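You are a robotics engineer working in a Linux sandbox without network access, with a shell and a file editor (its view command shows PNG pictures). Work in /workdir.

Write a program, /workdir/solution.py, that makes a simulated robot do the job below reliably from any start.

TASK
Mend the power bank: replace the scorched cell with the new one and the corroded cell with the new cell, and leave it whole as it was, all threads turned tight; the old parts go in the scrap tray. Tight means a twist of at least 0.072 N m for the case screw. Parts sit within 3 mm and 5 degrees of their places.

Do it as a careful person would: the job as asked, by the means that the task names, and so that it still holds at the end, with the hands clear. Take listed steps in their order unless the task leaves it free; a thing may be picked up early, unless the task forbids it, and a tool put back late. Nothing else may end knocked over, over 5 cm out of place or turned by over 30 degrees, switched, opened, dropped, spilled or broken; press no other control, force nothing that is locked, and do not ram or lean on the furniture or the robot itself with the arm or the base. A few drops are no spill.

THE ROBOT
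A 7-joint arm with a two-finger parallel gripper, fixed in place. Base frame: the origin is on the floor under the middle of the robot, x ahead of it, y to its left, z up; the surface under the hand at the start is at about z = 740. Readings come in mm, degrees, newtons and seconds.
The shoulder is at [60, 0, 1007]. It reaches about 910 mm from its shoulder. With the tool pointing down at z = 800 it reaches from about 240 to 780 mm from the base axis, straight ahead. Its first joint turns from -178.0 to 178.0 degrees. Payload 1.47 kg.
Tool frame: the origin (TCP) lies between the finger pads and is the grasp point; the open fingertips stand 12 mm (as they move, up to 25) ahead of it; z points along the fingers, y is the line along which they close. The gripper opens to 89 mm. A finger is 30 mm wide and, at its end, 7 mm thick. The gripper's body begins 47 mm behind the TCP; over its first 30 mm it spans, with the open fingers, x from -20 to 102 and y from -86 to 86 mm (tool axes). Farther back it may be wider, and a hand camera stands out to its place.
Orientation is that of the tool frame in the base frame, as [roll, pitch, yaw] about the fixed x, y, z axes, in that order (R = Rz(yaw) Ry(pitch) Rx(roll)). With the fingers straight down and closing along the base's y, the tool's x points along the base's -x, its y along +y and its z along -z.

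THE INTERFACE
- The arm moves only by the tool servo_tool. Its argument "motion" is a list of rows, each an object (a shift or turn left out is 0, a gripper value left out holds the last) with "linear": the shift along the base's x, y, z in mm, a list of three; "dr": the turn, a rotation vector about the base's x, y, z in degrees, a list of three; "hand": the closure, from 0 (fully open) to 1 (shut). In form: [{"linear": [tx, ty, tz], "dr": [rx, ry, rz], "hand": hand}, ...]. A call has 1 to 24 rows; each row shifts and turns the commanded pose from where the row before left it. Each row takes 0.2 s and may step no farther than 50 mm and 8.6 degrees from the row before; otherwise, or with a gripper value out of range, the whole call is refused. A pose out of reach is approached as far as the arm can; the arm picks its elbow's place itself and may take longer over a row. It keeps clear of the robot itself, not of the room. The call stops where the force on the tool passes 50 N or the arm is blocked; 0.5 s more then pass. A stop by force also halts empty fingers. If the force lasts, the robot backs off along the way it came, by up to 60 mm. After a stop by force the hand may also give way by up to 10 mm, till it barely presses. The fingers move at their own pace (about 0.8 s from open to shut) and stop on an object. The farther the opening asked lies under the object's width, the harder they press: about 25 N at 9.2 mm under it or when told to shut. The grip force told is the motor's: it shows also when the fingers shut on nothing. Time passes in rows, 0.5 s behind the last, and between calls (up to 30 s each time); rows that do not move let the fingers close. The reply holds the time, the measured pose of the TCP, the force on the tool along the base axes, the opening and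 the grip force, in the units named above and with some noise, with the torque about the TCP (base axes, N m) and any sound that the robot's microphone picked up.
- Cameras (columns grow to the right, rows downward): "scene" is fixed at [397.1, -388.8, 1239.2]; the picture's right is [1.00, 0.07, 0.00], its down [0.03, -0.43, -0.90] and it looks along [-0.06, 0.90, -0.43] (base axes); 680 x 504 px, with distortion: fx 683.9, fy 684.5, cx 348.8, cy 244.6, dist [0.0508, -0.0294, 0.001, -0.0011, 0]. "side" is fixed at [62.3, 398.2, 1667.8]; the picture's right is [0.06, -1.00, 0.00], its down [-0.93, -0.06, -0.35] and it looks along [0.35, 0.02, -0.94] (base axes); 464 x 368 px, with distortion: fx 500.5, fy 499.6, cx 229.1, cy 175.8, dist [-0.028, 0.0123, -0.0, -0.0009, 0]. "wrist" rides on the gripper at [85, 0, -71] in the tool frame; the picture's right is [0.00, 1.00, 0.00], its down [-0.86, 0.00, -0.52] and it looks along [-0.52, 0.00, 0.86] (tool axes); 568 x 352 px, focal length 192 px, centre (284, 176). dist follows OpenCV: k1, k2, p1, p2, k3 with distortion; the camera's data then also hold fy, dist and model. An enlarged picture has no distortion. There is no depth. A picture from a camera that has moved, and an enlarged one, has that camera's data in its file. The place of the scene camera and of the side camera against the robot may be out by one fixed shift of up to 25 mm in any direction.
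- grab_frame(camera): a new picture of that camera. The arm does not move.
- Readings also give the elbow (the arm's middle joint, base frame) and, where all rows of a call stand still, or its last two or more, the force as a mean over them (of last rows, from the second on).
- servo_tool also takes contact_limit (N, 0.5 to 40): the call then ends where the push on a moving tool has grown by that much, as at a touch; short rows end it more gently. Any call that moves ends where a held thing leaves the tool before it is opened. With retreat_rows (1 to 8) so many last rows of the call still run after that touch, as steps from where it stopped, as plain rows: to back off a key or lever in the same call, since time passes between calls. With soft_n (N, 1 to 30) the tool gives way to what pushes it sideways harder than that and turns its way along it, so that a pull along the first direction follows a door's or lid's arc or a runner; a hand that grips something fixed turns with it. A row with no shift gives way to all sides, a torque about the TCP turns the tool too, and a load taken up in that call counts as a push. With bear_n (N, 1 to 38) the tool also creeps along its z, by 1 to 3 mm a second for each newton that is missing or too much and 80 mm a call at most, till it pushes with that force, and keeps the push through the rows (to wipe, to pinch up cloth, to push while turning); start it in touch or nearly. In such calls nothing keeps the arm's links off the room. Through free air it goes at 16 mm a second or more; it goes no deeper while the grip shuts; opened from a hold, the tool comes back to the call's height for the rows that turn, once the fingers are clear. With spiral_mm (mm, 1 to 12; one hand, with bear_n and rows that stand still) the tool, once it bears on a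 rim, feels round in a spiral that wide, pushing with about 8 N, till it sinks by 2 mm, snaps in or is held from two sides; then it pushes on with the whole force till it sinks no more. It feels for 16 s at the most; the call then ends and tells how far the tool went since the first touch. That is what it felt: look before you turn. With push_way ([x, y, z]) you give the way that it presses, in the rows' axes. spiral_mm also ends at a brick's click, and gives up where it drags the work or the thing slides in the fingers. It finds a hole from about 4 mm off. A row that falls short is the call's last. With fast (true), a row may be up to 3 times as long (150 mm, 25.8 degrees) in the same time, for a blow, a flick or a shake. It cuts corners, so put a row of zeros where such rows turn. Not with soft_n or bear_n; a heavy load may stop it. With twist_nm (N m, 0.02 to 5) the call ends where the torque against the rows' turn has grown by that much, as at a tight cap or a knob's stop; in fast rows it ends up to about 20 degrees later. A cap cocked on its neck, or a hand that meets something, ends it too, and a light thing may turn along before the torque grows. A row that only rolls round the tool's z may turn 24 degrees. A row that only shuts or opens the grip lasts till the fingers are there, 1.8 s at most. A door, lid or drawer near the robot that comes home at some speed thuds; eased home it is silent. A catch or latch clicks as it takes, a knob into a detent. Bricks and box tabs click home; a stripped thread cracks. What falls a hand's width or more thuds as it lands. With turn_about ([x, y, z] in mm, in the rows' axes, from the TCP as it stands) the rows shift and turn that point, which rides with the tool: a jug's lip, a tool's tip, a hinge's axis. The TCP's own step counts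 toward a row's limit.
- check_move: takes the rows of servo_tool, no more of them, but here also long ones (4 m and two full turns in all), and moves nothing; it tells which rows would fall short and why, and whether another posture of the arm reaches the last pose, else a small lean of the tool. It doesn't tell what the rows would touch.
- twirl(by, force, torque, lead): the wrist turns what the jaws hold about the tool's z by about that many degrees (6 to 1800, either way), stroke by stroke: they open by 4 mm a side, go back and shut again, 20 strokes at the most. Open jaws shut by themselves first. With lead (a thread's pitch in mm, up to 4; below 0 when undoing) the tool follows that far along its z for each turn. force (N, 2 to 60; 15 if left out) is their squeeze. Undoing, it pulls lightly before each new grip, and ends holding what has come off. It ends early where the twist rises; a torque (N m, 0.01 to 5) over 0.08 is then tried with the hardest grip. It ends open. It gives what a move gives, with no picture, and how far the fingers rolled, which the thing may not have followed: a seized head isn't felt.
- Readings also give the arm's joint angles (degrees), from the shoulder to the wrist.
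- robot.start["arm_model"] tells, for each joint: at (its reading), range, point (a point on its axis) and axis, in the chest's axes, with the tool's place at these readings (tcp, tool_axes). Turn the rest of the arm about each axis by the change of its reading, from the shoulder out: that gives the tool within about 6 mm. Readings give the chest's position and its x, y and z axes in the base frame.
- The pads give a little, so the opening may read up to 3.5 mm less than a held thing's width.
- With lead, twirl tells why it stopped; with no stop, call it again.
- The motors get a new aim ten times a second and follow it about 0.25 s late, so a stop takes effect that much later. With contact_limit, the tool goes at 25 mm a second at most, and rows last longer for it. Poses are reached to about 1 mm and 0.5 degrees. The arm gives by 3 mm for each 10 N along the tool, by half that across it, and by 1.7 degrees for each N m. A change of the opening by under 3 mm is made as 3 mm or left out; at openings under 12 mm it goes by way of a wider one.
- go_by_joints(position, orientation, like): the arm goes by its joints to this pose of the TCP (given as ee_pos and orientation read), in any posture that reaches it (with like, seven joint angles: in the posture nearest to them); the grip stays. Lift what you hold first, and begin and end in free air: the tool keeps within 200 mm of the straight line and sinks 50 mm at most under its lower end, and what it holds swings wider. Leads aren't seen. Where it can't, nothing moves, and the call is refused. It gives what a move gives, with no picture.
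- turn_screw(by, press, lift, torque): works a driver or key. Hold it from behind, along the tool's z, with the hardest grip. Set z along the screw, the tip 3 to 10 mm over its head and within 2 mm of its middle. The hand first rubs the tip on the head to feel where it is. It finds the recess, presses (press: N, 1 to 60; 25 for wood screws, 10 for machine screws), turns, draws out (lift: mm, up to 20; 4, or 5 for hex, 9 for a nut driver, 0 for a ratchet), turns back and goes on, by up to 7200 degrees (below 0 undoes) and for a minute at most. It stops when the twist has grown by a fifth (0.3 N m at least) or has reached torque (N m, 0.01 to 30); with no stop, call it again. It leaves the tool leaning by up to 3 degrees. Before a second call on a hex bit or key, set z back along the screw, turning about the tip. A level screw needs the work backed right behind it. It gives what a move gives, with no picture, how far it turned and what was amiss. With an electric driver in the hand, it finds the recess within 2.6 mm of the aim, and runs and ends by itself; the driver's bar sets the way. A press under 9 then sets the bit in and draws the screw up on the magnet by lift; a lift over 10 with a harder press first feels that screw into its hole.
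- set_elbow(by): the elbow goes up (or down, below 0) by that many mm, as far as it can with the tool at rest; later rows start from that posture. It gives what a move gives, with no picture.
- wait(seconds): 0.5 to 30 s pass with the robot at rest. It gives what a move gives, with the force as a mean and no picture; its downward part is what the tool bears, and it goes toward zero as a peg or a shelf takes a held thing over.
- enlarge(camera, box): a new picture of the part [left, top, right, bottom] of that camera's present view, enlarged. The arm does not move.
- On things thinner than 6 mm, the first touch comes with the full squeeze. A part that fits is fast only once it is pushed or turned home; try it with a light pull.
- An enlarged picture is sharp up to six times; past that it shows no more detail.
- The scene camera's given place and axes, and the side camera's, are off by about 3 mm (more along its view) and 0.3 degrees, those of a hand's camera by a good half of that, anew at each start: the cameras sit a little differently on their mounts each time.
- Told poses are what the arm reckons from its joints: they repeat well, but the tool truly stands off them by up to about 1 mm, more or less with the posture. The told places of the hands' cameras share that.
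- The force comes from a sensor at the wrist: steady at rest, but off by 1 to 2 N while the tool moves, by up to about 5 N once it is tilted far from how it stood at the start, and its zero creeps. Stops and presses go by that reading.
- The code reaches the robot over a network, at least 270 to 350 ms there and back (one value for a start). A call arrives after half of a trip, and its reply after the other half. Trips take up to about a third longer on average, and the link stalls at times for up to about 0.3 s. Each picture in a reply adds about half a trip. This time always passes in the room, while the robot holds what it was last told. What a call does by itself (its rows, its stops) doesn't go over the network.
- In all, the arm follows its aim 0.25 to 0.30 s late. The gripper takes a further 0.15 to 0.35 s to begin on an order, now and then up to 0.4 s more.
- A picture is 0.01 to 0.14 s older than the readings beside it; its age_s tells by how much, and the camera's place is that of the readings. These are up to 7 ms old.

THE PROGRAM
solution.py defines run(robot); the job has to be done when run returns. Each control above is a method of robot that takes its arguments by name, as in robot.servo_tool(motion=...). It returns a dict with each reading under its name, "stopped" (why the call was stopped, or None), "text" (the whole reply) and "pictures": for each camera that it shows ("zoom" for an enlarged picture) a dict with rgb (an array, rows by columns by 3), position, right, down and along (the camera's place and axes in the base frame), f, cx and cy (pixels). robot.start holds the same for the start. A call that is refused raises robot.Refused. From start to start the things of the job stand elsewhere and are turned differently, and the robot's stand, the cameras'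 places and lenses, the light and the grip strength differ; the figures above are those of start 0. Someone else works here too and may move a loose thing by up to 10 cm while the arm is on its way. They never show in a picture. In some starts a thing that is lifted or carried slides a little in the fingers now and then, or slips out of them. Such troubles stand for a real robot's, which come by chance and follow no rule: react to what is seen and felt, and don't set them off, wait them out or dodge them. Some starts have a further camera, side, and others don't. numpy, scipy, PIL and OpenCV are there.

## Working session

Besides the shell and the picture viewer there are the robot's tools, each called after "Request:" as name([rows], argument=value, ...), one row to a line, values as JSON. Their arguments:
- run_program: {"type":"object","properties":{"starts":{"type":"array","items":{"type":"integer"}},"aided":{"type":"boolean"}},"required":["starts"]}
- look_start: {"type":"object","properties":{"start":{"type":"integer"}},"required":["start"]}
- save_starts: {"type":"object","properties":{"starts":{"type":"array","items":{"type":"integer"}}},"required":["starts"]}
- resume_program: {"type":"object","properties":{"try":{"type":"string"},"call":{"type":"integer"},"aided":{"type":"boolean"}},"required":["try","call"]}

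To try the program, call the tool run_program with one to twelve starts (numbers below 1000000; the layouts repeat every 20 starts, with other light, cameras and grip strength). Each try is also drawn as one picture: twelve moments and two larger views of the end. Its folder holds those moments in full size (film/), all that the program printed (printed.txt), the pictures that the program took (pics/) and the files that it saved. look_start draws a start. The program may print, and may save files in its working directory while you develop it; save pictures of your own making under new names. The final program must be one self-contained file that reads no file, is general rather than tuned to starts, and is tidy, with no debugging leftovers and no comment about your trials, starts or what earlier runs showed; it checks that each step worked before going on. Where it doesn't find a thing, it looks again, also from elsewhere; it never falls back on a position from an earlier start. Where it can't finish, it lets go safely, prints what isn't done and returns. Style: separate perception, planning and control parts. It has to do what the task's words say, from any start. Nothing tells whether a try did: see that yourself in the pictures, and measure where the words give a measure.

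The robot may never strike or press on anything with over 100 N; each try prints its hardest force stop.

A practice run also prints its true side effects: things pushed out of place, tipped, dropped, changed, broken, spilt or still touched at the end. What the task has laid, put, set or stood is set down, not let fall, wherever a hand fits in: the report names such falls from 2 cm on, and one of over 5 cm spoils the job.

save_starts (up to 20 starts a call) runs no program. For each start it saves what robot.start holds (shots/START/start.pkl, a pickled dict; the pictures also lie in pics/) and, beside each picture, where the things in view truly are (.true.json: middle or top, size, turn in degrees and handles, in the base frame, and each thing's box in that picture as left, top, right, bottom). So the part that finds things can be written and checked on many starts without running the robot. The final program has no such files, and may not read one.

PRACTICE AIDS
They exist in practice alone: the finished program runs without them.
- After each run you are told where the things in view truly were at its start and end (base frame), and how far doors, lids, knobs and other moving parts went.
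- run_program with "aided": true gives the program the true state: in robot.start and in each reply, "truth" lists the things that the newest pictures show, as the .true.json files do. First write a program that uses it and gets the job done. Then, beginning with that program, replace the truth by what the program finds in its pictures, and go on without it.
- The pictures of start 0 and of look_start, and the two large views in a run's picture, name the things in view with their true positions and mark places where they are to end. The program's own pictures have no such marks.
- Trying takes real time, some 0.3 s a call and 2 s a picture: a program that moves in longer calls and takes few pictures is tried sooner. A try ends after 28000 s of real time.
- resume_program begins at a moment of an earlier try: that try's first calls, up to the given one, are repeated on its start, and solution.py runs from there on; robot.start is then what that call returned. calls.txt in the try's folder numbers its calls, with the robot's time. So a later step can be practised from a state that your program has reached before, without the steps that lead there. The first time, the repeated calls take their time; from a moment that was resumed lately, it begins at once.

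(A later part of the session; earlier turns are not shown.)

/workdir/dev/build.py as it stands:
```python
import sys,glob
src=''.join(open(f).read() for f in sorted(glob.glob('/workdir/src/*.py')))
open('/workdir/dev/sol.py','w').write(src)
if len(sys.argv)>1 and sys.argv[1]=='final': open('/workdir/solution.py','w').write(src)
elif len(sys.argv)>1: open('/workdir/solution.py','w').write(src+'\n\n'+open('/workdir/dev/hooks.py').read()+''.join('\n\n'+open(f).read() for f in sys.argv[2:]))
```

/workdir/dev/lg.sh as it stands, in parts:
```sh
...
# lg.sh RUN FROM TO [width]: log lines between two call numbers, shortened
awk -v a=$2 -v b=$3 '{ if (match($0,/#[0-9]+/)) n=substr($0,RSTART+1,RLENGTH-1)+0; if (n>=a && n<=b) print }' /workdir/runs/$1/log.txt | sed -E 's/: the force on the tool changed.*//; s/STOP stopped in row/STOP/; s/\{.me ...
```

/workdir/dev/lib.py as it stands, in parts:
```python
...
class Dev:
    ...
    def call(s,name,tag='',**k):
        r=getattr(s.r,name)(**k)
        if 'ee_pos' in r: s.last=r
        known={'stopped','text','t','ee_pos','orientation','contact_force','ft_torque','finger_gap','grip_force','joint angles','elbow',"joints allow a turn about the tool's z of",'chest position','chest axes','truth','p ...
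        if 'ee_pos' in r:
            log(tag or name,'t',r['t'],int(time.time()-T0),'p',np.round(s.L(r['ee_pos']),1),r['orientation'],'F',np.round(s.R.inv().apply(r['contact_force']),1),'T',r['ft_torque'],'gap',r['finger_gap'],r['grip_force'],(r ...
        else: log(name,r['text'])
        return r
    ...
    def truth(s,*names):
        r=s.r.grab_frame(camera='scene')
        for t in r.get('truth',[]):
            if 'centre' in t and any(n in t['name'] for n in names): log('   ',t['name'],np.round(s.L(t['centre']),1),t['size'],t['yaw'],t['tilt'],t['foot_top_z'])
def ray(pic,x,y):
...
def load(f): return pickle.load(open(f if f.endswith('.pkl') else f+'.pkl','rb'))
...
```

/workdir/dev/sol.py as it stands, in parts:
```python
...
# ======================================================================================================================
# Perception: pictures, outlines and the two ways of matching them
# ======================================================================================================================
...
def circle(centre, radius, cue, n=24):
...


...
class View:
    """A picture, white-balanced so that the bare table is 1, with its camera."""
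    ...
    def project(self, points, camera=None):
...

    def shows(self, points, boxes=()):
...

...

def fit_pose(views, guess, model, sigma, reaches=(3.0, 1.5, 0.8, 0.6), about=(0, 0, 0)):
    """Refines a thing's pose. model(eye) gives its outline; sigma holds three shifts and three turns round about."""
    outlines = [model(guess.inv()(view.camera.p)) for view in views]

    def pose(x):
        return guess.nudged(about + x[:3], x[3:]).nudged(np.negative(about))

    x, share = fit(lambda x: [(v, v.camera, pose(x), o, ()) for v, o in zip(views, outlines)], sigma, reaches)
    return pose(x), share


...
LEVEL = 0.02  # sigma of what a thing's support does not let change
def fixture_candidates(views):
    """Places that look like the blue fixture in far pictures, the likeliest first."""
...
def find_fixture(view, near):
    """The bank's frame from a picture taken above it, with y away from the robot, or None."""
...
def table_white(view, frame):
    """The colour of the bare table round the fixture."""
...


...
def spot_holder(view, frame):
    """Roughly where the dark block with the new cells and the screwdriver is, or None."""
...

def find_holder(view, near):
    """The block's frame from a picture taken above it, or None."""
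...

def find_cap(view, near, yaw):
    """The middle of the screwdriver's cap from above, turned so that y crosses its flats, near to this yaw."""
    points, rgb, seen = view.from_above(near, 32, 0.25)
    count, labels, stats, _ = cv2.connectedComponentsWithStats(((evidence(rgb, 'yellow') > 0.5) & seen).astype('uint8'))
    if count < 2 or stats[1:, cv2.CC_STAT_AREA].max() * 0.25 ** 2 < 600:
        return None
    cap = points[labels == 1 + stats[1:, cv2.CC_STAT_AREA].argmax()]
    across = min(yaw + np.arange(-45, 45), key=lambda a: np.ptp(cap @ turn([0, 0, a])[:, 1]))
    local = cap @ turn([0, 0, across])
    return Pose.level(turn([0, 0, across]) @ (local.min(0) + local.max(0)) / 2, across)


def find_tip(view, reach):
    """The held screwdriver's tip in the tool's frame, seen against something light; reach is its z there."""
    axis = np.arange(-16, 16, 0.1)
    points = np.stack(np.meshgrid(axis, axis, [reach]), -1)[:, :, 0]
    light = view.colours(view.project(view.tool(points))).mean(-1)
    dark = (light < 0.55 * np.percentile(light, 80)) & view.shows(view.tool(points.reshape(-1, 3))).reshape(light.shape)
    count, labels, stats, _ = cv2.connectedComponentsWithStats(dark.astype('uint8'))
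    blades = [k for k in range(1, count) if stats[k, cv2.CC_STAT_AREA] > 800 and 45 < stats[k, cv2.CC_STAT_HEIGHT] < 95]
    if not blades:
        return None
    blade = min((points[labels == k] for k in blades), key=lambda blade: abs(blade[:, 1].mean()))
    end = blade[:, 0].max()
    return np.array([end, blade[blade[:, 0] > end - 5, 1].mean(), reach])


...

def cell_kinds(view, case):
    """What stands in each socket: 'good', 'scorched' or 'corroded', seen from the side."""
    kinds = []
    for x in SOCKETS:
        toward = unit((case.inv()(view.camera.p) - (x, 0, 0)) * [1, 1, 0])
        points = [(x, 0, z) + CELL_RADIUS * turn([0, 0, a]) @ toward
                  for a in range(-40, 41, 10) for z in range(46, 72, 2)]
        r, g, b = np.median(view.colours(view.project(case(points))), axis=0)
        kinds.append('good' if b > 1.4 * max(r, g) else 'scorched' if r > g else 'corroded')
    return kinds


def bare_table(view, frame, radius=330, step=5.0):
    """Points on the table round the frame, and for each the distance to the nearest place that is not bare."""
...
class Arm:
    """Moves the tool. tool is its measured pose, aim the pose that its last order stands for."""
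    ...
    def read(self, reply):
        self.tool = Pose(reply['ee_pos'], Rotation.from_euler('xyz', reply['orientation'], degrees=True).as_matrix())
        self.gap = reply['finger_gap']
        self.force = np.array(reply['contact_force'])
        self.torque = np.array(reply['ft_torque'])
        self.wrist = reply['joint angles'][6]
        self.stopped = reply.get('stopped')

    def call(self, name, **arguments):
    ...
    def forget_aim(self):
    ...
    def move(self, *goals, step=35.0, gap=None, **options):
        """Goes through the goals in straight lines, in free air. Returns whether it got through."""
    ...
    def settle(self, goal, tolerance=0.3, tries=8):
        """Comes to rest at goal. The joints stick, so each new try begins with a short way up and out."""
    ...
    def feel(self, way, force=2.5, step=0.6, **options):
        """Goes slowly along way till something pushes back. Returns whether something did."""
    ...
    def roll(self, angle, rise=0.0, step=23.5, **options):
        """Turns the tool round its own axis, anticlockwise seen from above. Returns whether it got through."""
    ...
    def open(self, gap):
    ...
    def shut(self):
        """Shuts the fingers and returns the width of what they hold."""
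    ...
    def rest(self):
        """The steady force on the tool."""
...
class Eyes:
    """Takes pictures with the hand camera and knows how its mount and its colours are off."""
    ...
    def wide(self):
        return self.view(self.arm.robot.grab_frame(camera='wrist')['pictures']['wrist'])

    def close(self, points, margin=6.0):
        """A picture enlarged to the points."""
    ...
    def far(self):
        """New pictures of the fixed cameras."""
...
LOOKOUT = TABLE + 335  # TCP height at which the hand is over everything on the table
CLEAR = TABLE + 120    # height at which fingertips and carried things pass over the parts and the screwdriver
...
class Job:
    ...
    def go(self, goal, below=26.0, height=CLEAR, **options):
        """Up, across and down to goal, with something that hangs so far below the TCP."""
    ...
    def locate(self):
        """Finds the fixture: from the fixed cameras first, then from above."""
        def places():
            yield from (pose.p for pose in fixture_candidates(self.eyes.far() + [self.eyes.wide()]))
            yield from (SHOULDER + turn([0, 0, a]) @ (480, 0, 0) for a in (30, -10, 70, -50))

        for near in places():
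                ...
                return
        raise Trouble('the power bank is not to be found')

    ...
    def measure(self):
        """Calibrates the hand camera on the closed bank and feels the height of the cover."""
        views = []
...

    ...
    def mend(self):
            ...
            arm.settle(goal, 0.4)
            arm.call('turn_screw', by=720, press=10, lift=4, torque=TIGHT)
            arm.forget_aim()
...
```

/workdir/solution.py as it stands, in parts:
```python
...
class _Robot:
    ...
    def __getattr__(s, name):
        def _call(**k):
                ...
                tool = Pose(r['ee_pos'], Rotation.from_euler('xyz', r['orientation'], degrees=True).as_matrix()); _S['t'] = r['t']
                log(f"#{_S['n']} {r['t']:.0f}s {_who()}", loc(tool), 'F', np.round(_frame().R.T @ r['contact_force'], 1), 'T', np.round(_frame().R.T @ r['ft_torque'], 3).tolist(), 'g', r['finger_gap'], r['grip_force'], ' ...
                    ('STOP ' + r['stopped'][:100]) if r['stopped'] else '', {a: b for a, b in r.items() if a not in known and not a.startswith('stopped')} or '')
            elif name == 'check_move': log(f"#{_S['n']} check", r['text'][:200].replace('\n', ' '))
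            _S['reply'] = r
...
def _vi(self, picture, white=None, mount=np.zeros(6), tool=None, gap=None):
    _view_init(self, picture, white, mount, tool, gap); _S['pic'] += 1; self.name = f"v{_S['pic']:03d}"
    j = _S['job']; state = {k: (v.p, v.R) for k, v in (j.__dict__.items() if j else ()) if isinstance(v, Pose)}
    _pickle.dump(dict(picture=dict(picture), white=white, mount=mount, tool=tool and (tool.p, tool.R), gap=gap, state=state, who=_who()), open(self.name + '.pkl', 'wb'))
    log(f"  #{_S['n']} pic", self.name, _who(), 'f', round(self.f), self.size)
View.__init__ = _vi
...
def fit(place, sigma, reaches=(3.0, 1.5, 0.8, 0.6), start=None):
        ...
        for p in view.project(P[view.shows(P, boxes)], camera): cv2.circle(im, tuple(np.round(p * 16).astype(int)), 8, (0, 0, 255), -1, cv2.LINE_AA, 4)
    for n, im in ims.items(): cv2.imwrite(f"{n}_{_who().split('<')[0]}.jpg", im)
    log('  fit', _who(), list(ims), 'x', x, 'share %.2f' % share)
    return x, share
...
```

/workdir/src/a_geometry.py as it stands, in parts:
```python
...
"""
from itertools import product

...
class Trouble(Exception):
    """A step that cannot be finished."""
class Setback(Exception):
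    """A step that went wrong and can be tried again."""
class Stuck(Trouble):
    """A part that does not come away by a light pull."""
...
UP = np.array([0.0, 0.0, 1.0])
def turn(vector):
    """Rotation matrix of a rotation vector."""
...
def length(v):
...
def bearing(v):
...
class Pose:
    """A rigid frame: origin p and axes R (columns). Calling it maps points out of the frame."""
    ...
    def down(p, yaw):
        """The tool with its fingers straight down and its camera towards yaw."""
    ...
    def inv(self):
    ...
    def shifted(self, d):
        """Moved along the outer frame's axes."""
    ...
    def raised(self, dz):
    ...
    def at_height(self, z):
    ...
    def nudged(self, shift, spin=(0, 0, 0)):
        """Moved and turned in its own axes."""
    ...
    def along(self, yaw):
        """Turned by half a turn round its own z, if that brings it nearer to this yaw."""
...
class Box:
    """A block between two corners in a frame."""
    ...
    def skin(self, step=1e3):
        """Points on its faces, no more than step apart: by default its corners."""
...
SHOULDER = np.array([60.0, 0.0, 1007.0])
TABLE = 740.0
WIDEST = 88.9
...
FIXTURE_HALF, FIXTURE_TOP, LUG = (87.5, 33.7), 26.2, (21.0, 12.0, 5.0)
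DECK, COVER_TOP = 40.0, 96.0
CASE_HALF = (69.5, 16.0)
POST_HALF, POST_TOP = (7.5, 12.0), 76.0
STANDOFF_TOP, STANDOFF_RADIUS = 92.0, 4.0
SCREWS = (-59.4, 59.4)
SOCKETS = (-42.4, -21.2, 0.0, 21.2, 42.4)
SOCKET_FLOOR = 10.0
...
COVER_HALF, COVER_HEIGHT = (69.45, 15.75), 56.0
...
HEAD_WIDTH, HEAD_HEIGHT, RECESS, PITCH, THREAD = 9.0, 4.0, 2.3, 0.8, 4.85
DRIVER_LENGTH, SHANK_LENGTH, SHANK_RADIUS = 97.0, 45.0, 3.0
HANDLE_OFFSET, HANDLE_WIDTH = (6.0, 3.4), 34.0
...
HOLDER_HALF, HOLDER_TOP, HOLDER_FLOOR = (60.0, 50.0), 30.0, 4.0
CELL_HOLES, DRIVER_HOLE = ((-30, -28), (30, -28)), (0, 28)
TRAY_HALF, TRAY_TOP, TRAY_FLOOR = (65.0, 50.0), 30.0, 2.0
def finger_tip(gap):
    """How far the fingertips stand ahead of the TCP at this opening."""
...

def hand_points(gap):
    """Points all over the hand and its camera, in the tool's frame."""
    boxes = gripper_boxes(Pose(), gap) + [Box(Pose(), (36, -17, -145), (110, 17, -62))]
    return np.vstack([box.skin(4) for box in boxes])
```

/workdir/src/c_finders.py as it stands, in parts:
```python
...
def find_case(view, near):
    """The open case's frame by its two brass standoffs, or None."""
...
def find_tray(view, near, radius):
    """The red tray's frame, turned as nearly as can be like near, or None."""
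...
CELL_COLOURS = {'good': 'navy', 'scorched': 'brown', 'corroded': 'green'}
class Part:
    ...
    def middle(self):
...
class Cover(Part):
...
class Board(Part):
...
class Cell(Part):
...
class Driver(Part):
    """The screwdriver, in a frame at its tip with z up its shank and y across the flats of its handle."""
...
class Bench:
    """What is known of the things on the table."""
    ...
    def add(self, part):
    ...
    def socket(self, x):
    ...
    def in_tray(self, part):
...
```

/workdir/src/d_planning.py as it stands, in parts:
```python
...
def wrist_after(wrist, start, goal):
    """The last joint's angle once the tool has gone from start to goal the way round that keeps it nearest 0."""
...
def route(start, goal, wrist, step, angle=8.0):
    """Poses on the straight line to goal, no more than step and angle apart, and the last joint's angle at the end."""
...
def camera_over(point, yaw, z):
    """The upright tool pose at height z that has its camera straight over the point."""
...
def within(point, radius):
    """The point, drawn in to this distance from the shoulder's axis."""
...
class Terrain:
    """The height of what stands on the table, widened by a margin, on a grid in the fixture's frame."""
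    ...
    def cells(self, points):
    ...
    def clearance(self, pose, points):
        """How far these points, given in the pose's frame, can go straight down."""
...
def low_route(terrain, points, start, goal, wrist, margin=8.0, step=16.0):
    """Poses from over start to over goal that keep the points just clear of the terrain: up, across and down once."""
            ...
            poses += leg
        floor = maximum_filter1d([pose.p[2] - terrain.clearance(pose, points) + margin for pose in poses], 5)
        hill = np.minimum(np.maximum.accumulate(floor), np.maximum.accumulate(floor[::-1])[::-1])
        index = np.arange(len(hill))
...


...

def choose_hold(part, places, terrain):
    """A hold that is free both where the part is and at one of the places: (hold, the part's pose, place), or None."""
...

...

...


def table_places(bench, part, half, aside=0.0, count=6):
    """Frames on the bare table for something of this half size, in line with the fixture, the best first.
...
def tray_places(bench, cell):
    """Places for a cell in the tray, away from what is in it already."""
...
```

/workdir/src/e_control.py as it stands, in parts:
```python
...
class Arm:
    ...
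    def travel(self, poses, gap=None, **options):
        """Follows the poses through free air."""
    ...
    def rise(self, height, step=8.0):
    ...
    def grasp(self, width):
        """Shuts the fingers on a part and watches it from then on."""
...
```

```bash
cd /workdir && cat > src/f_skills.py <<'E'
# ======================================================================================================================
# Control: looking for things
# ======================================================================================================================

def over(frame, x, y, z, yaw=90):
    """The upright tool at a place given in a frame."""
    return frame * Pose.down((x, y, z), yaw)


class Scout:
    """Takes the hand camera to where it sees things, and notes them on the bench."""

    def __init__(self, arm):
        self.arm, self.eyes = arm, Eyes(arm)
        self.bench = Bench(self.locate())

    def locate(self):
        """Finds the fixture: from the fixed cameras first, then from above."""
        def places():
            yield from (pose.p for pose in fixture_candidates(self.eyes.far() + [self.eyes.wide()]))
            yield from (SHOULDER + turn([0, 0, a]) @ (480, 0, 0) for a in (30, -10, 70, -50))

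        for near in places():
            near = within(near, 600)
            self.arm.go(camera_over(near, bearing(near - SHOULDER), LOOKOUT), WIDEST, LOOKOUT - 25)
            view = self.eyes.wide()
            frame = find_fixture(view, near)
            if frame:
                self.eyes.white = table_white(view, frame)
                return frame
        raise Trouble('the power bank is not to be found')

    def overviews(self):
        """Pictures of the whole bench, each from another place."""
        for x in (0, -150, 150):
            self.arm.go(over(self.bench.fixture, x, -20, LOOKOUT - TABLE), WIDEST)
            yield self.eyes.wide()

    def survey(self):
        bench = self.bench
        for view in self.overviews():
            bench.table = bench.table or bare_table(view, bench.fixture)
            bench.holder = bench.holder or spot_holder(view, bench.fixture)
            bench.tray = bench.tray or find_tray(view, bench.fixture, 420)
            if bench.holder and bench.tray:
                return
        raise Trouble('the new cells or the scrap tray are not to be found')

    def calibrate(self):
        """Calibrates the hand camera on the closed bank and feels the height of the cover."""
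        arm, bench, views = self.arm, self.bench, []
        for yaw in (90, 180, 0):
            arm.go(over(bench.case, 0, 0, 170, yaw))
            views.append(self.eyes.close(np.vstack([Box.upright(bench.case, FIXTURE_HALF, FIXTURE_TOP, 20).skin(),
                                                    Box.upright(bench.case, COVER_HALF, COVER_TOP, 90).skin()]), 6))
        cameras = [view.camera for view in views]
        _, fixture, case, _ = calibrate(views, cameras, bench.fixture, 3.0)
        top = COVER_TOP + finger_tip(15)
        arm.go(over(case, 0, 0, top + 10), 15)
        touched = arm.feel(20)
        fixture = fixture.at_height(arm.tool.p[2] - top)
        arm.rise(10)
        self.eyes.mount, bench.fixture, bench.case, share = calibrate(views, cameras, fixture, LEVEL)
        if not touched or share < 0.5:
            raise Trouble('the power bank does not look as it should')
        bench.holder, bench.tray = (pose.at_height(bench.fixture.p[2]) for pose in (bench.holder, bench.tray))

    def look_at_holder(self):
        bench = self.bench
        for x, y in ((0, -60), (-40, -40), (40, -80)):
            self.arm.go(over(bench.holder, x, y, 190))
            view = self.eyes.close(Box.upright(bench.holder, (80, 70), HOLDER_TOP).skin())
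            holder = find_holder(view, bench.holder, bench.fixture)
            if holder:
                bench.holder = holder
                return
        raise Trouble('the block with the new cells is not to be found')

    def look_at_case(self):
        bench = self.bench
        for x, y in ((0, -60), (-20, -40), (20, -75)):
            self.arm.go(over(bench.case, x, y, 150))
            case = find_case(self.eyes.close(Box.upright(bench.case, CASE_HALF, STANDOFF_TOP, POST_TOP).skin()),
                             bench.case)
            if case:
                bench.case = case
                return
        raise Trouble('the open case does not look as it should')

    def look_at_cells(self, wanted):
        """The kinds of the cells in the sockets, from the first side from which they seem as wanted(kinds)."""
        case = self.bench.case
        for x, yaw in ((0, 90), (0, -90), (25, 90)):
            self.arm.go(over(case, x, 0, 150, yaw))
            kinds = cell_kinds(self.eyes.close(Box.upright(case, (55, 10), POST_TOP, DECK).skin()), case)
            if wanted(kinds):
                return kinds
        raise Trouble(f'the cells in the case seem to be {kinds}')

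    def look_at_cover(self, cover):
        """Measures the cover on the case, and the case by it."""
        for x, y in ((0, -50), (20, -30)):
            self.arm.go(over(cover.pose, x, y, 120))
            if self.sight(cover):
                self.bench.case = Pose.level(cover.pose.p, cover.pose.yaw).at_height(self.bench.fixture.p[2])
                return
        raise Trouble('the cover does not sit on the case')

    def glance_at_tray(self, cells):
        """Looks for the tray from where the hand is; cells in it go along. Returns whether it was seen."""
        bench = self.bench
        tray = find_tray(self.eyes.wide(), bench.tray, 130)
        if tray and length(tray.p - bench.tray.p) > 6:
            for cell in filter(bench.in_tray, cells):
                cell.pose = tray * bench.tray.inv() * cell.pose
            bench.tray = tray
        return tray is not None

    def look_at_tray(self, cells):
        for x, y in ((0, -70), (80, -100), (-80, -100)):
            self.arm.go(over(Pose(self.bench.tray.p, self.bench.fixture.R), x, y, 240))
            if self.glance_at_tray(cells):
                return
        raise Trouble('the scrap tray is not to be found')

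    def look_at_driver(self, driver):
        """Measures how the screwdriver stands in its hole. Returns whether it does."""
        holder = self.bench.holder
        tip, yaw = holder((*DRIVER_HOLE, HOLDER_FLOOR)), holder.yaw + 90
        cap = tip + (DRIVER_LENGTH - 11) * UP
        for _ in range(2):
            self.arm.go(camera_over(cap, yaw, TABLE + 150), HANDLE_WIDTH + 20)
            found = find_cap(self.eyes.close(cap, 40), cap, yaw)
            if not found or length((found.p - tip)[:2]) > 12:
                return False
            cap = found.p
        driver.pose = Pose(tip, found.R)
        driver.offset = driver.pose.inv()(cap) * [1, 1, 0]
        return True

    def sight(self, part):
        """Measures a part anew from where the hand is. Returns whether it is about where it was thought to be."""
        view = self.eyes.close(part.skin(part.pose), 10)
        spin = LEVEL if isinstance(part, Cell) and part.pose.tilt < 45 else 3
        pose, share = fit_pose([view], part.pose, part.outline, (4, 4, LEVEL, LEVEL, LEVEL, spin), (4, 2.5, 1.5, 0.8),
                               Pose(part.middle), self.bench.boxes(part))
        if share > 0.5:
            part.pose = pose
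        return share > 0.5

    def in_hand(self, part, held):
        """A held part's pose in the tool's frame, which was held when last known, or None."""
        view = self.eyes.close(part.skin(self.arm.tool * held), 10)
        pose, share = fit_pose([view], view.tool * held, part.outline, (3, 0.2, 4, 0.2, 4, 0.2), (6, 3, 1.5, 0.8, 0.6),
                               view.tool.nudged((0, 0, 12)), self.bench.boxes(part))
        return view.tool.inv() * pose if share > 0.5 else None

    def hunt(self, part):
        """Finds a part that is not where it was."""
        for yaw in (180, 270, 0, 90):
            self.arm.go(Pose.down((*part.middle[:2], TABLE + 170), self.bench.fixture.yaw + yaw).nudged((15, 0, 0)),
                        WIDEST)
            self.eyes.wide()
        raise Trouble(f'the {part.name} is not to be found')


# ======================================================================================================================
# Control: moving parts
# ======================================================================================================================

class Carrier:
    """Picks parts up and puts them down. held is the part's pose in the tool's frame."""

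    NUDGES = ((0, 0), (0, 0), (1.2, 0), (-1.2, 0), (0, 1), (0, -1), (2.4, 0.7), (-2.4, -0.7), (2.4, -1), (-2.4, 1))

    def __init__(self, scout):
        self.scout, self.arm, self.bench = scout, scout.arm, scout.bench
        self.hold = self.held = None

    def persist(self, part, step):
        """Does a step with a part, and after a setback finds the part again and starts the step anew."""
        for _ in range(6):
            try:
                if part.lost:
                    self.scout.hunt(part)
                return step()
            except Setback as setback:
                print(f'The {part.name}: {setback}.')
                self.let_go(part)
                part.lost = True
        raise Trouble(f'the {part.name} could not be handled')

    def hover(self, part):
        """The tool pose over the hold from which the fingers clear the part."""
        grip = part.pose * self.hold.tool
        return grip.raised(part.skin(part.pose)[:, 2].max() + 15 - grip(hand_points(0))[:, 2].min())

    def pick(self, part, places):
        """Takes the part in a hold that suits one of the places, and returns that place."""
        arm = self.arm
        plan = choose_hold(part, places, Terrain(self.bench, part))
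        if not plan:
            raise Setback('there is no way to grip it')
        self.hold, part.pose, place = plan
        arm.go(self.hover(part), self.hold.opening)
        if not isinstance(part, Driver) and not self.scout.sight(part):
            raise Setback('it is not where it was')
        grip, empty = part.pose * self.hold.tool, arm.force[2]
        arm.move(grip.at_height(arm.aim.p[2]))
        arm.move(grip.raised(3), step=5, contact_limit=4)
        arm.move(grip)
        arm.grasp(self.hold.width)
        self.held = self.hold.tool.inv().shifted(arm.tool.inv()(grip.p) * [1, 0, 1])
        arm.rise(7, 3)
        if isinstance(part, Cover) and empty - arm.force[2] > 2.0:
            arm.feel(10)
            self.release(part, part.pose)
            raise Stuck('the cover does not come off')
        return place

    def carry(self, part, place):
        """Takes the held part low over the bench to a little above the place."""
        arm = self.arm
        points = np.vstack([part.skin(self.held, 4), hand_points(arm.gap)])
        poses = low_route(Terrain(self.bench, part), points, arm.aim, place * self.held.inv(), arm.wrist)
        arm.travel(route(arm.aim, poses[0], arm.wrist, 8)[0] + poses + poses[-1:])

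    def check_grip(self, part):
        """Looks whether the part has slid in the fingers."""
        seen = self.scout.in_hand(part, self.held)
        if seen is None:
            self.arm.rest()
            raise Setback('it has moved too far in the fingers')
        if np.abs(part.skin(seen) - part.skin(self.held)).max() > 1.5:
            self.held = seen

    def lower(self, part, place, slack=2.5, look=True):
        """Lowers the part till it bears. Where that is too early, it tries again a little to the side."""
        arm = self.arm
        for k, nudge in enumerate(self.NUDGES):
            if look and k == 1:
                self.check_grip(part)
            goal = place * self.held.inv()
            goal = goal.shifted(turn([0, 0, goal.yaw]) @ (*nudge, 0))
            arm.move(goal.at_height(arm.aim.p[2]))
            if not arm.feel(arm.aim.p[2] - goal.p[2] + 8, 1.2):
                raise Setback('nothing bears it')
            if arm.tool.p[2] - goal.p[2] < slack:
                return
            arm.rise(5)
        raise Setback('it does not go into its place')

    def release(self, part, place):
        self.arm.open(self.hold.opening)
        part.pose, self.held = place, None
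        self.arm.rise(self.hover(part).p[2] - self.arm.aim.p[2])

    def put(self, part, place, slack=2.5):
        self.carry(part, place)
        self.lower(part, place, slack)
        self.release(part, place)
        if not self.scout.sight(part):
            raise Setback('it did not stay where it was put')

    def let_go(self, part):
        """Frees the hand; what it still holds is set down first."""
        arm = self.arm
        with suppress(Setback):
            for place in table_places(self.bench, part, (70, 30), count=1) if arm.holding else ():
                self.carry(part, Pose(place.p - 100 * UP, (arm.tool * self.held).R))
        with suppress(Setback):
            if arm.holding:
                arm.feel(arm.tool.p[2] - TABLE, 1.2)
        if self.held:
            part.pose, self.held = arm.tool * self.held, None
        if self.hold:
            arm.open(max(arm.gap, self.hold.opening))
        arm.rise(max(10, CLEAR + 25 - arm.tool.p[2]))

    def park(self, part):
        """Sets the cover or the board aside on the table."""
        def step():
            place = self.pick(part, table_places(self.bench, part, part.half, 150))
            self.carry(part, place.raised(15))
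            self.check_grip(part)
            self.put(part, place, 5)

        self.persist(part, step)

    def scrap(self, cell, others):
        """Puts a cell in the tray."""
        def step():
            if self.bench.in_tray(cell):
                return
            self.scout.look_at_tray(others)
            place = self.pick(cell, tray_places(self.bench, cell))
            for _ in range(3):
                tray = self.bench.tray
                self.carry(cell, place.raised(TRAY_TOP + 6))
                if not self.scout.glance_at_tray(others):
                    raise Setback('the tray is gone')
                if self.bench.tray is tray:
                    break
                place = Pose((self.bench.tray * tray.inv())(place.p), place.R)
            self.put(cell, place, 20)

        self.persist(cell, step)

    def mount(self, part, x, z, staging=(0, 0, 0)):
        """Puts a part in its place in the case, given in the case's frame, and checks the grip at staging from it."""
        def step():
            self.scout.look_at_case()
            place = self.pick(part, [self.bench.case.nudged((x, 0, z))])
            self.carry(part, place.shifted(self.bench.case.R @ staging))
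            self.check_grip(part)
            self.put(part, place)

        self.persist(part, step)


# ======================================================================================================================
# Control: the screws
# ======================================================================================================================

class Screws:
    """Turns the two screws of the cover: with the fingers while they run freely, with the screwdriver where not."""

    STROKE, TIGHT = 240.0, 0.2

    def __init__(self, carrier, cover, driver):
        self.carrier, self.scout, self.arm, self.bench = carrier, carrier.scout, carrier.arm, carrier.bench
        self.cover, self.driver = cover, driver

    def above(self, x, z):
        """The tool over a screw with its wrist in the middle of its range and its fingertips z over the cover."""
        goal = over(self.bench.case, x, 0, COVER_TOP + z)
        return goal.nudged((0, 0, 0), (0, 0, -wrist_after(self.arm.wrist, self.arm.aim, goal)))

    def height(self, x):
        """How far a screw stands out of its seat, by touch."""
        seated = self.above(x, HEAD_HEIGHT + finger_tip(0))
        self.arm.go(seated.raised(THREAD + 7), 0, COVER_TOP + TABLE + 12)
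        self.arm.feel(THREAD + 9)
        height = self.arm.tool.p[2] - seated.p[2]
        self.arm.rise(10)
        return height

    def twiddle(self, x, way, height, strokes):
        """Turns a screw that stands out by height with the fingers: way 1 undoes it, -1 does it up."""
        arm, lead = self.arm, way * PITCH * self.STROKE / 360
        levels = np.clip(height - 1.8 + lead * np.arange(strokes), 0.4 if way > 0 else 0.9, 3.0)
        goal = self.above(x, finger_tip(HEAD_WIDTH))
        arm.go(goal.raised(16), 16, COVER_TOP + TABLE + 12)
        arm.move(goal.raised(levels[0] + 2), step=4, contact_limit=4)
        arm.move(goal.raised(levels[0]))
        arm.settle(goal.raised(levels[0]))
        for k, level in enumerate(levels):
            arm.roll(-way * self.STROKE / (1 if k else 2), goal.p[2] + level - arm.aim.p[2])
            before = arm.force
            arm.shut(HEAD_WIDTH)
            arm.roll(way * self.STROKE, 0.6 * lead)
            push = (arm.force - before) * [1, 1, 0]
            arm.open(15)
            if length(push) > 1.5:
                arm.move(arm.aim.shifted(min(0.15, 0.7 / length(push)) * push))
        arm.rise(16, 5)

    def by_hand(self, x, way, height):
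        """Turns a screw till it is free or seated. Returns how far it still has to go."""
        end = THREAD if way > 0 else 0.0
        for _ in range(3):
            before = height
            try:
                self.twiddle(x, way, height, int(np.ceil(abs(end - height) / PITCH * 360 / self.STROKE + 0.8)))
            except Setback as setback:
                print(f'A screw: {setback}.')
                self.arm.open(16)
                self.arm.rise(20, 5)
                self.scout.look_at_cover(self.cover)
                before = -way * THREAD + end
            height = self.height(x)
            if way * (end - height) < 0.7 or way * (height - before) < 0.7:
                break
        return way * (end - height)

    def undo(self):
        for x in SCREWS:
            left = self.by_hand(x, 1, 0.0)
            if left > 1.5:
                self.with_driver([x], -1)
                left = self.by_hand(x, 1, THREAD - left)
            if left > 1.5:
                raise Trouble('a screw does not come undone')

    def do_up(self):
        self.scout.look_at_cover(self.cover)
        for x in SCREWS:
            self.by_hand(x, -1, THREAD)
        self.with_driver(SCREWS, 1)

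    def upright(self, x, z):
        """The screwdriver's pose with its tip z over the cover, and the hand camera looking along the cover."""
        return self.bench.case.nudged((x, 0, COVER_TOP + z), (0, 0, 180))

    def measure_tip(self):
        """Finds the held screwdriver's tip: how far out by a touch on the cover, and where across in a picture."""
        arm, carrier = self.arm, self.carrier
        for x in (0, -8, 8):
            carrier.carry(self.driver, self.upright(x, 10))
            if not arm.feel(22):
                raise Setback('its tip is not to be felt')
            reach = (arm.tool.inv() * self.bench.case)((x, 0, COVER_TOP))[2]
            arm.rise(3)
            tip = find_tip(self.scout.eyes.close(arm.tool((0, 0, reach)), 18), reach)
            if tip is not None:
                carrier.held = Pose(tip, carrier.held.R)
                return
        raise Setback('its tip is not to be seen')

    def drive(self, x, way):
        """Tightens a screw (way 1) or breaks it loose (way -1) with the held screwdriver."""
        arm, carrier = self.arm, self.carrier
        for k in range(6):
            if k:
                self.measure_tip()
            start = self.upright(x, HEAD_HEIGHT + 7)
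            carrier.carry(self.driver, start)
            goal = start * carrier.held.inv()
            arm.move(goal, step=5)
            arm.settle(goal, 0.4)
            arm.call('turn_screw', by=720 if way > 0 else -150, press=10, lift=4, torque=self.TIGHT * (1.5 - way / 2))
            arm.forget_aim()
            tip = self.upright(x, HEAD_HEIGHT - RECESS).inv()((arm.tool * carrier.held).p)
            tight = 'twist' in arm.stopped and tip[2] < 1.6 and length(tip[:2]) < 4
            arm.rise(15, 3)
            if tight or way < 0:
                return
        raise Trouble('a screw does not get tight')

    def with_driver(self, screws, way):
        """Fetches the screwdriver, drives the screws and puts it back."""
        carrier, driver, left = self.carrier, self.driver, list(screws)

        def step():
            self.scout.look_at_cover(self.cover)
            if not self.scout.look_at_driver(driver):
                raise Setback('it is not in its hole')
            if not left:
                return
            home = driver.pose
            carrier.pick(driver, [self.upright(0, 10)])
            self.measure_tip()
            while left:
                self.drive(left[0], way)
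                left.pop(0)
            self.measure_tip()
            carrier.carry(driver, home)
            carrier.lower(driver, home, 5, look=False)
            carrier.release(driver, home)
            if not self.scout.look_at_driver(driver):
                raise Setback('it did not stay in its hole')

        carrier.persist(driver, step)


E
cat > src/g_job.py <<'E'
# ======================================================================================================================
# The job
# ======================================================================================================================

class Job:
    def __init__(self, robot):
        self.arm = Arm(robot)
        self.steps = [('finding the things', self.prepare),
                      ('opening the case', self.open_case),
                      ('replacing the scorched cell', lambda: self.replace('scorched')),
                      ('replacing the corroded cell', lambda: self.replace('corroded')),
                      ('closing the case', self.close_case),
                      ('tightening the screws', lambda: self.screws.do_up()),
                      ('the last check', self.check)]
        self.scout = self.bench = self.carrier = self.screws = self.cover = self.board = None
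        self.kinds, self.cells, self.spares, self.scrapped = [], [], [], []

    def prepare(self):
        self.scout = scout = Scout(self.arm)
        self.bench = bench = scout.bench
        self.carrier = Carrier(scout)
        scout.survey()
        scout.calibrate()
        scout.look_at_holder()
        self.cover = bench.add(Cover('cover', bench.case.raised(DECK)))
        self.board = bench.add(Board('board', bench.case.raised(POST_TOP)))
        self.cells = [bench.add(Cell('cell', bench.socket(x), 'good')) for x in SOCKETS]
        self.spares = [bench.add(Cell('new cell', bench.holder.nudged((*hole, HOLDER_FLOOR)), 'good'))
                       for hole in CELL_HOLES]
        driver = bench.add(Driver('screwdriver', bench.holder.nudged((*DRIVER_HOLE, HOLDER_FLOOR), (0, 0, 90))))
        self.screws = Screws(self.carrier, self.cover, driver)

    def open_case(self):
        self.screws.undo()
        try:
            self.carrier.park(self.cover)
        except Stuck:
            self.scout.look_at_cover(self.cover)
            for x in SCREWS:
                self.screws.by_hand(x, 1, THREAD - 2)
            self.carrier.park(self.cover)
        self.carrier.park(self.board)
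        self.scout.look_at_case()
        self.kinds = self.scout.look_at_cells(lambda kinds: kinds.count('scorched') == kinds.count('corroded') == 1)

    def replace(self, kind):
        k = self.kinds.index(kind)
        old, new = self.cells[k], self.spares.pop(0)
        old.name, old.colour, old.pose = f'{kind} cell', CELL_COLOURS[kind], self.bench.socket(SOCKETS[k])
        self.carrier.scrap(old, self.scrapped)
        self.scrapped.append(old)
        self.carrier.mount(new, SOCKETS[k], SOCKET_FLOOR, (0, -55, DECK))

    def close_case(self):
        self.scout.look_at_cells(lambda kinds: all(kind == 'good' for kind in kinds))
        self.carrier.mount(self.board, 0, POST_TOP)
        self.carrier.mount(self.cover, 0, DECK)

    def check(self):
        self.scout.look_at_cover(self.cover)

    def withdraw(self):
        """Takes the hand clear of everything."""
        arm = self.arm
        with suppress(Setback):
            if arm.holding:
                arm.feel(arm.tool.p[2] - TABLE, 1.2)
        with suppress(Setback):
            arm.open(min(WIDEST, arm.gap + 12))
            arm.rise(max(10, TABLE + 230 - arm.tool.p[2]), 12)

    def mend(self):
        try:
            while self.steps:
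                self.steps[0][1]()
                self.steps.pop(0)
        except (Trouble, Setback, self.arm.robot.Refused) as trouble:
            print(f'Stopped: {trouble}. Not done: {", ".join(name for name, _ in self.steps)}.')
        self.withdraw()


def run(robot):
    Job(robot).mend()
E
rm src/f_job.py
python3 - <<'E'
p='/workdir/src/a_geometry.py'; s=open(p).read()
s=s.replace("from itertools import product","from contextlib import suppress\nfrom functools import cache\nfrom itertools import product")
s=s.replace("def hand_points(gap):","@cache\ndef hand_points(gap):").replace("box.skin(4) for box in boxes","box.skin(6) for box in boxes")
open(p,'w').write(s)
p='/workdir/src/d_planning.py'; s=open(p).read()
s=s.replace("""        floor = maximum_filter1d([pose.p[2] - terrain.clearance(pose, points) + margin for pose in poses], 5)
""","""        floor = [pose.p[2] - terrain.clearance(pose, points) + margin for pose in poses]
        floor = maximum_filter1d(floor[:-1] + [max(floor[-1], goal.p[2])], 5)
""")
open(p,'w').write(s)
E
cat > dev/hooks.py <<'E'
import sys as _sys, pickle as _pickle, time as _time, os as _os, traceback as _tb, builtins as _bi
np.set_printoptions(suppress=True, precision=2, linewidth=220)
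_LOG = open('log.txt', 'a'); _S = {'n': 0, 'pic': 0, 'job': None, 't': 0}
def log(*a): _bi.print(*a, file=_LOG, flush=True)
def print(*a): log('!!!', *a); _bi.print(f"#{_S['n']}", *a)
def _frame():
    return _S['bench'].fixture if 'bench' in _S else Pose()
def loc(p):
    if isinstance(p, Pose):
        q = _frame().inv() * p; up = q.R[:, 2] * np.sign(q.R[2, 2])
        return f"{np.round(q.p, 2)} y{q.yaw:.1f} t{np.round(np.degrees(np.arcsin(up[:2])), 1)}"
    return np.round(_frame().inv()(p), 2)
def _who(skip=2):
    f = _sys._getframe(skip); names = []
    while f and len(names) < 12:
        if not f.f_code.co_name.startswith(('_', '<')): names.append(f.f_code.co_name)
        f = f.f_back
    names = [n for n in names if n not in ('call', 'follow', 'run', 'fit_pose', 'mend', 'travel', 'move', 'view', 'close', 'wide', 'step', 'persist')]
    return '<'.join(names[:3])
class _Robot:
    def __init__(s, r): s._r = r; s.start = r.start; s.Refused = r.Refused
    def __getattr__(s, name):
        def _call(**k):
            r = getattr(s._r, name)(**k); _S['n'] += 1
            known = {'stopped','text','t','ee_pos','orientation','contact_force','ft_torque','finger_gap','grip_force','joint angles','elbow',"joints allow a turn about the tool's z of",'chest position','chest axes','truth','pictures', 'mean force'}
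            if 'ee_pos' in r and name not in ('grab_frame', 'enlarge'):
                tool = Pose(r['ee_pos'], Rotation.from_euler('xyz', r['orientation'], degrees=True).as_matrix()); _S['t'] = r['t']
                log(f"#{_S['n']} {r['t']:.0f}s {_who()}", loc(tool), 'F', np.round(_frame().R.T @ r['contact_force'], 1), 'T', np.round(_frame().R.T @ r['ft_torque'], 3).tolist(), 'g', r['finger_gap'], r['grip_force'], 'q7', round(r['joint angles'][6]),
                    ('STOP ' + r['stopped'][:100]) if r['stopped'] else '', {a: b for a, b in r.items() if a not in known and not a.startswith('stopped')} or '')
                if name == 'turn_screw': log('   text:', r['text'].split('ee_pos')[0][:300].replace('\n', ' | '), '...', r['text'][-200:].replace('\n', ' | '))
            elif name == 'check_move': log(f"#{_S['n']} check", r['text'][:200].replace('\n', ' '))
            _S['reply'] = r
            return r
        return _call
def _raw(o):
    if isinstance(o, Pose): return ('Pose', o.p, o.R)
    if isinstance(o, Box): return ('Box', _raw(o.pose), o.low, o.high)
    if isinstance(o, (Part, Bench)): return (type(o).__name__, {k: _raw(v) for k, v in o.__dict__.items() if k != 'table' or _S.get('table')})
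    if isinstance(o, list): return [_raw(q) for q in o]
    return o
_view_init = View.__init__
def _vi(self, picture, camera, white=None, boxes=(), tool=None):
    _view_init(self, picture, camera, white, boxes, tool); _S['pic'] += 1; self.name = f"v{_S['pic']:03d}"
    j = _S['job']; c = j and j.carrier; e = j and j.scout and j.scout.eyes
    if 'bench' in _S and _S['bench'].table and not _os.path.exists('table.pkl'): _pickle.dump(_S['bench'].table, open('table.pkl', 'wb'))
    _pickle.dump(dict(picture=dict(picture), camera=_raw(camera), white=white, boxes=_raw(list(boxes)), tool=_raw(tool), bench=_raw(_S.get('bench')), held=_raw(c and c.held), who=_who(), n=_S['n'],
                      eyes=e and (e.errors, e.mount, e.white), kinds=j and j.kinds), open(self.name + '.pkl', 'wb'))
    log(f"  #{_S['n']} pic", self.name, _who(), 'f', round(self.f))
View.__init__ = _vi
_fit0 = fit
def fit(place, sigma, reaches):
    x, share = _fit0(place, sigma, reaches); ims = {}
    for view, camera, pose, outline, boxes in place(x):
        im = ims.setdefault(view.name, np.clip(view.rgb * 150, 0, 255).astype(np.uint8)[:, :, ::-1].copy())
        P = pose(outline.points)
        for p in view.project(P[view.shows(P, boxes)], camera): cv2.circle(im, tuple(np.round(p * 16).astype(int)), 8, (0, 0, 255), -1, cv2.LINE_AA, 4)
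    for n, im in ims.items(): cv2.imwrite(f"{n}_{_who().split('<')[0]}.jpg", im)
    log('  fit', _who(), list(ims), 'x', x, 'share %.2f' % share)
    return x, share
_search0 = search
def search(view, *a, **k):
    r = _search0(view, *a, **k); log('  search', _who(), view.name, [(round(s, 2), loc(p)) for s, p in r]); return r
_job_init, _bench_init = Job.__init__, Bench.__init__
def _ji(self, robot): _S['job'] = self; _job_init(self, robot)
def _bi_(self, f): _S['bench'] = self; _bench_init(self, f)
Job.__init__, Bench.__init__ = _ji, _bi_
def truth(*names):
    r = _S['job'].arm.robot._r.grab_frame(camera='scene'); _S['n'] += 1
    for t in r.get('truth', []):
        if 'centre' in t and any(n in t['name'] for n in names): log('   TRUTH', t['name'], loc(t['centre']), t['size'], t['yaw'], t['tilt'], t['foot_top_z'])
_run0 = run
def run(robot):
    try: _run0(_Robot(robot))
    except Exception: log(_tb.format_exc()); _bi.print(_tb.format_exc()[-600:])
    log('END', _S['t'])
    if 'bench' in _S:
        for p in _S['bench'].parts: log('   part', p.name, np.round(p.middle, 1), loc(p.pose))
def _spy(name):
    f = globals()[name]
    def _g(*a, **k):
        r = f(*a, **k); show = lambda r: loc(r) if isinstance(r, Pose) else ('hold', np.round(r.tool.p, 1), round(r.tool.tilt)) if isinstance(r, Hold) else [show(q) for q in r] if isinstance(r, (list, tuple)) else r
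        log('  >', name, show(r)); return r
    globals()[name] = _g
for _n in ('cell_kinds', 'find_cap', 'find_tip', 'fit_pose', 'choose_hold'): _spy(_n)
def _spym(cls, name):
    f = getattr(cls, name)
    def _g(self, *a, **k):
        r = f(self, *a, **k); log('  >', name, r); return r
    setattr(cls, name, _g)
_spym(Screws, 'height')
E
cat > dev/util.py <<'E'
import sys,pickle,glob,os; sys.path.insert(0,'/workdir/dev')
import numpy as np,cv2
from scipy.spatial.transform import Rotation
np.set_printoptions(suppress=True,precision=2,linewidth=170)
def draw(view,items,up=1):
    im=cv2.resize(np.clip(view.rgb*140,0,255).astype(np.uint8)[:,:,::-1].copy(),None,fx=up,fy=up,interpolation=cv2.INTER_CUBIC)
    for pose,outline,boxes in items:
        P=pose(outline.points); k=view.shows(P,boxes)
        for p in view.project(P[k]): cv2.circle(im,tuple(np.round(((p+.5)*up-.5)*16).astype(int)),10,(0,0,255),-1,cv2.LINE_AA,4)
    return im
def cook(o,ns):
    if isinstance(o,list): return [cook(q,ns) for q in o]
    if isinstance(o,tuple) and o and isinstance(o[0],str):
        if o[0]=='Pose': return ns['Pose'](o[1],o[2])
        if o[0]=='Box': return ns['Box'](cook(o[1],ns),o[2],o[3])
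        c=ns[o[0]]; x=c.__new__(c); x.__dict__.update({k:cook(v,ns) for k,v in o[1].items()}); return x
    return o
def ldv(f):
    d=pickle.load(open(f,'rb'))
    if 'camera' not in d:
        import sol_old as sol
        return sol.View(d['picture'],d['white'],d['mount'],d['tool'] and sol.Pose(*d['tool']),d['gap'])
    import sol; ns=sol.__dict__
    v=sol.View(d['picture'],cook(d['camera'],ns),d['white'],cook(d['boxes'],ns),cook(d['tool'],ns))
    v.bench=cook(d['bench'],ns); v.held=cook(d['held'],ns); v.who=d['who']; v.n=d['n']; v.name=os.path.basename(f)[:-4]
    t=os.path.dirname(f)+'/table.pkl'
    if v.bench and os.path.exists(t): v.bench.table=pickle.load(open(t,'rb'))
    return v
E
python3 dev/build.py dev && python3 -m pyflakes dev/sol.py 2>/dev/null; python3 -c "
import sys; sys.path.insert(0,'dev'); import sol; print(len(sol.hand_points(16)))"
```

```text
5936
```

```bash
cd /workdir && cat > tmp/t1.py <<'E'
import sys,time; sys.path.insert(0,'dev')
from util import *; from sol import *
import sol_old
v=ldv('runs/018_start2/v005.pkl'); st=pickle.load(open('runs/018_start2/v020.pkl','rb'))['state']
F=Pose(*st['fixture']); b=Bench(F); b.holder=Pose(*st['holder']).along(F.yaw); b.tray=Pose(*st['tray']); b.table=sol_old.bare_table(v,sol_old.Pose(F.p,F.R),380)
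cover=b.add(Cover('c',F.raised(DECK))); board=b.add(Board('b',F.raised(POST_TOP))); cells=[b.add(Cell('c',b.socket(x),'good')) for x in SOCKETS]
sp=[b.add(Cell('n',b.holder.nudged((*h,HOLDER_FLOOR)),'good')) for h in CELL_HOLES]
dr=b.add(Driver('d',b.holder.nudged((*DRIVER_HOLE,4),(0,0,101))))
L=lambda p:F.inv()*p
def go(part,places,stag=None):
    t=time.time(); T=Terrain(b,part); r=choose_hold(part,places,T); t1=time.time()
    hold,s,pl=r; held=hold.tool.inv(); pts=np.vstack([part.skin(held,4),hand_points(hold.width)]); cur=s*hold.tool
    for g in ([stag(pl)] if stag else [])+[pl]:
        P=low_route(T,pts,cur,g*hold.tool,-90); cur=P[-1]
        print(type(part).__name__,'tilt',round(hold.tool.tilt),'%.2f %.2f'%(t1-t,time.time()-t1),' '.join(str(np.round(L(p*held).p).astype(int)).replace(' ',',').replace(',,',',') for p in P))
    part.pose=pl
go(cover,table_places(b,cover,cover.half,150),lambda p:p.raised(15)); go(board,table_places(b,board,board.half,150))
go(cells[1],tray_places(b,cells[1]),lambda p:p.raised(36)); go(sp[0],[b.socket(-21.2)],lambda p:p.shifted(F.R@(0,-55,40)))
go(cells[3],tray_places(b,cells[3])); go(sp[1],[b.socket(21.2)],lambda p:p.shifted(F.R@(0,-55,40)))
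go(board,[F.raised(POST_TOP)]); go(cover,[F.raised(DECK)]); h=dr.pose; go(dr,[F.nudged((0,0,106),(0,0,180))]); go(dr,[h])
E
python3 tmp/t1.py
```

```text
Cover tilt 0 0.01 0.13 [,0,,0,100] [,0,-16,100] [,0,-31,99] [,-4,-36,91] [,-7,-38,83] [-11,-39,75] [-15,-40,69] [-19,-42,61] [-30,-45,53] [-37,-48,45] [-48,-52,34] [-59,-56,26] [-67,-58,15] [-82,-64,15] [-96,-69,15] [-111,-74,,15] [-126,-79,,15] [-141,-85,,15] [-152,-88,,15]
Cover tilt 0 0.01 0.19 [-152,-88,,8] [-152,-88,,8]
Board tilt 0 0.01 0.11 [,0,,0,100] [,0,-16,100] [,0,-27,92] [,0,-31,84] [,0,-35,76] [,0,-39,68] [,0,-43,60] [,0,-47,52] [,0,-51,44] [,0,-58,31] [,0,-62,24] [,7,-72,14] [,21,-75,,8] [,35,-79,,8] [,48,-83,,8] [,62,-86,,8] [,76,-90,,8] [,90,-93,,8] [104,-97,,8] [,118,-101,,8] [,131,-104,,8] [,145,-108,,8] [,152,-110,,8]
Cell tilt 0 0.01 0.13 [-21,,0,83] [-33,,3,84] [-36,,4,92] [-48,,7,100] [-63,11,100] [-78,15,100] [-82,16,92] [-86,17,84] [-90,18,76] [-94,19,68] [-97,20,60] [-101,,21,,52] [-109,,23,,38] [-124,,27,,38] [-139,,31,,38] [-154,,36,,38] [-170,,40,,38] [-185,,44,,38] [-200,,48,,38] [-215,,52,,38] [-231,,56,,38] [-246,,60,,38] [-261,,64,,38] [-276,,68,,38]
Cell tilt 0 0.01 0.19 [-276,,68,,10] [-276,,68,,10]
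Cell tilt 0 0.01 0.13 [220,-29,38] [204,-30,38] [189,-32,38] [173,-34,38] [158,-35,38] [142,-37,38] [127,-39,38] [111,-41,38] [,95,-42,38] [,80,-44,38] [,64,-46,38] [,49,-47,38] [,33,-49,38] [,18,-51,38] [,2,-52,38] [-10,-54,38] [-17,-55,50] [-21,-55,50]
Cell tilt 0 0.01 0.19 [-21,-55,,8] [-21,-50,18] [-21,-48,26] [-21,-37,34] [-21,-31,48] [-21,-16,48] [-21,,0,48]
Cell tilt 0 0.01 0.13 [21,0,83] [,6,4,83] [-10,,7,83] [-25,11,83] [-40,14,84] [-56,18,84] [-71,21,84] [-83,24,84] [-87,25,76] [-91,26,68] [-94,27,60] [-98,28,52] [-106,,29,,38] [-121,,33,,38] [-137,,36,,38] [-152,,40,,38] [-168,,44,,38] [-183,,47,,38] [-199,,51,,38] [-214,,54,,38] [-218,,55,,30] [-222,,56,,22] [-229,,58,,10] [-233,,59,,10]
Cell tilt 0 0.01 0.14 [280,-29,38] [264,-30,38] [248,-32,38] [233,-33,38] [217,-35,38] [201,-37,38] [186,-38,38] [170,-40,38] [154,-41,38] [139,-43,38] [123,-45,38] [107,-46,38] [,92,-48,38] [,76,-49,38] [,60,-51,38] [,45,-53,38] [,33,-54,38] [,25,-55,50] [,21,-55,50]
Cell tilt 0 0.01 0.20 [,21,-55,,8] [,21,-50,18] [,21,-48,26] [,21,-37,34] [,21,-31,48] [,21,-16,48] [21,0,48]
Board tilt 0 0.01 0.12 [,152,-110,,8] [,138,-106,,8] [,124,-102,,8] [111,-99,,8] [,97,-95,,8] [,83,-92,,8] [,69,-88,,8] [,55,-84,,8] [,41,-81,,8] [,28,-77,,8] [,14,-74,,8] [,0,-70,14] [,0,-62,24] [,0,-54,36] [,0,-51,44] [,0,-47,52] [,0,-43,60] [,0,-39,68] [,0,-35,76] [,0,-31,84] [,0,-27,92] [,0,-16,100] [,0,,0,100]
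Cover tilt 0 0.01 0.13 [-152,-88,,8] [-137,-87,,8] [-122,-85,,8] [-106,-83,,8] [-91,-81,,8] [-76,-79,,8] [-61,-77,,8] [-46,-76,,8] [-30,-74,,8] [-15,-72,,8] [,-4,-70,19] [,0,-70,27] [,0,-66,35] [,0,-62,43] [,0,-58,51] [,0,-54,59] [,0,-51,67] [,0,-47,75] [,0,-43,83] [,0,-39,91] [,0,-27,100] [,0,-12,100] [,0,,0,100]
Driver tilt 0 0.01 0.14 [250,27,38] [235,26,38] [221,24,38] [206,23,38] [191,21,38] [177,20,38] [162,18,38] [147,17,38] [133,15,38] [118,13,38] [111,13,52] [107,12,60] [100,11,68] [92,11,80] [89,10,88] [85,10,96] [,78,,9,105] [,66,,8,113] [,52,,6,113] [,41,,5,106] [,26,,3,106] [,11,,1,106] [,0,,0,106]
Driver tilt 0 0.01 0.14 [,0,,0,104] [,15,,2,104] [,30,,4,104] [,41,,5,105] [,52,,6,113] [,66,,8,113] [,78,,9,105] [85,10,96] [89,10,88] [92,11,80] [100,11,68] [107,12,60] [111,13,52] [118,13,38] [133,15,38] [147,17,38] [162,18,38] [177,20,38] [191,21,38] [206,23,38] [221,24,38] [235,26,38] [250,27,38]
```

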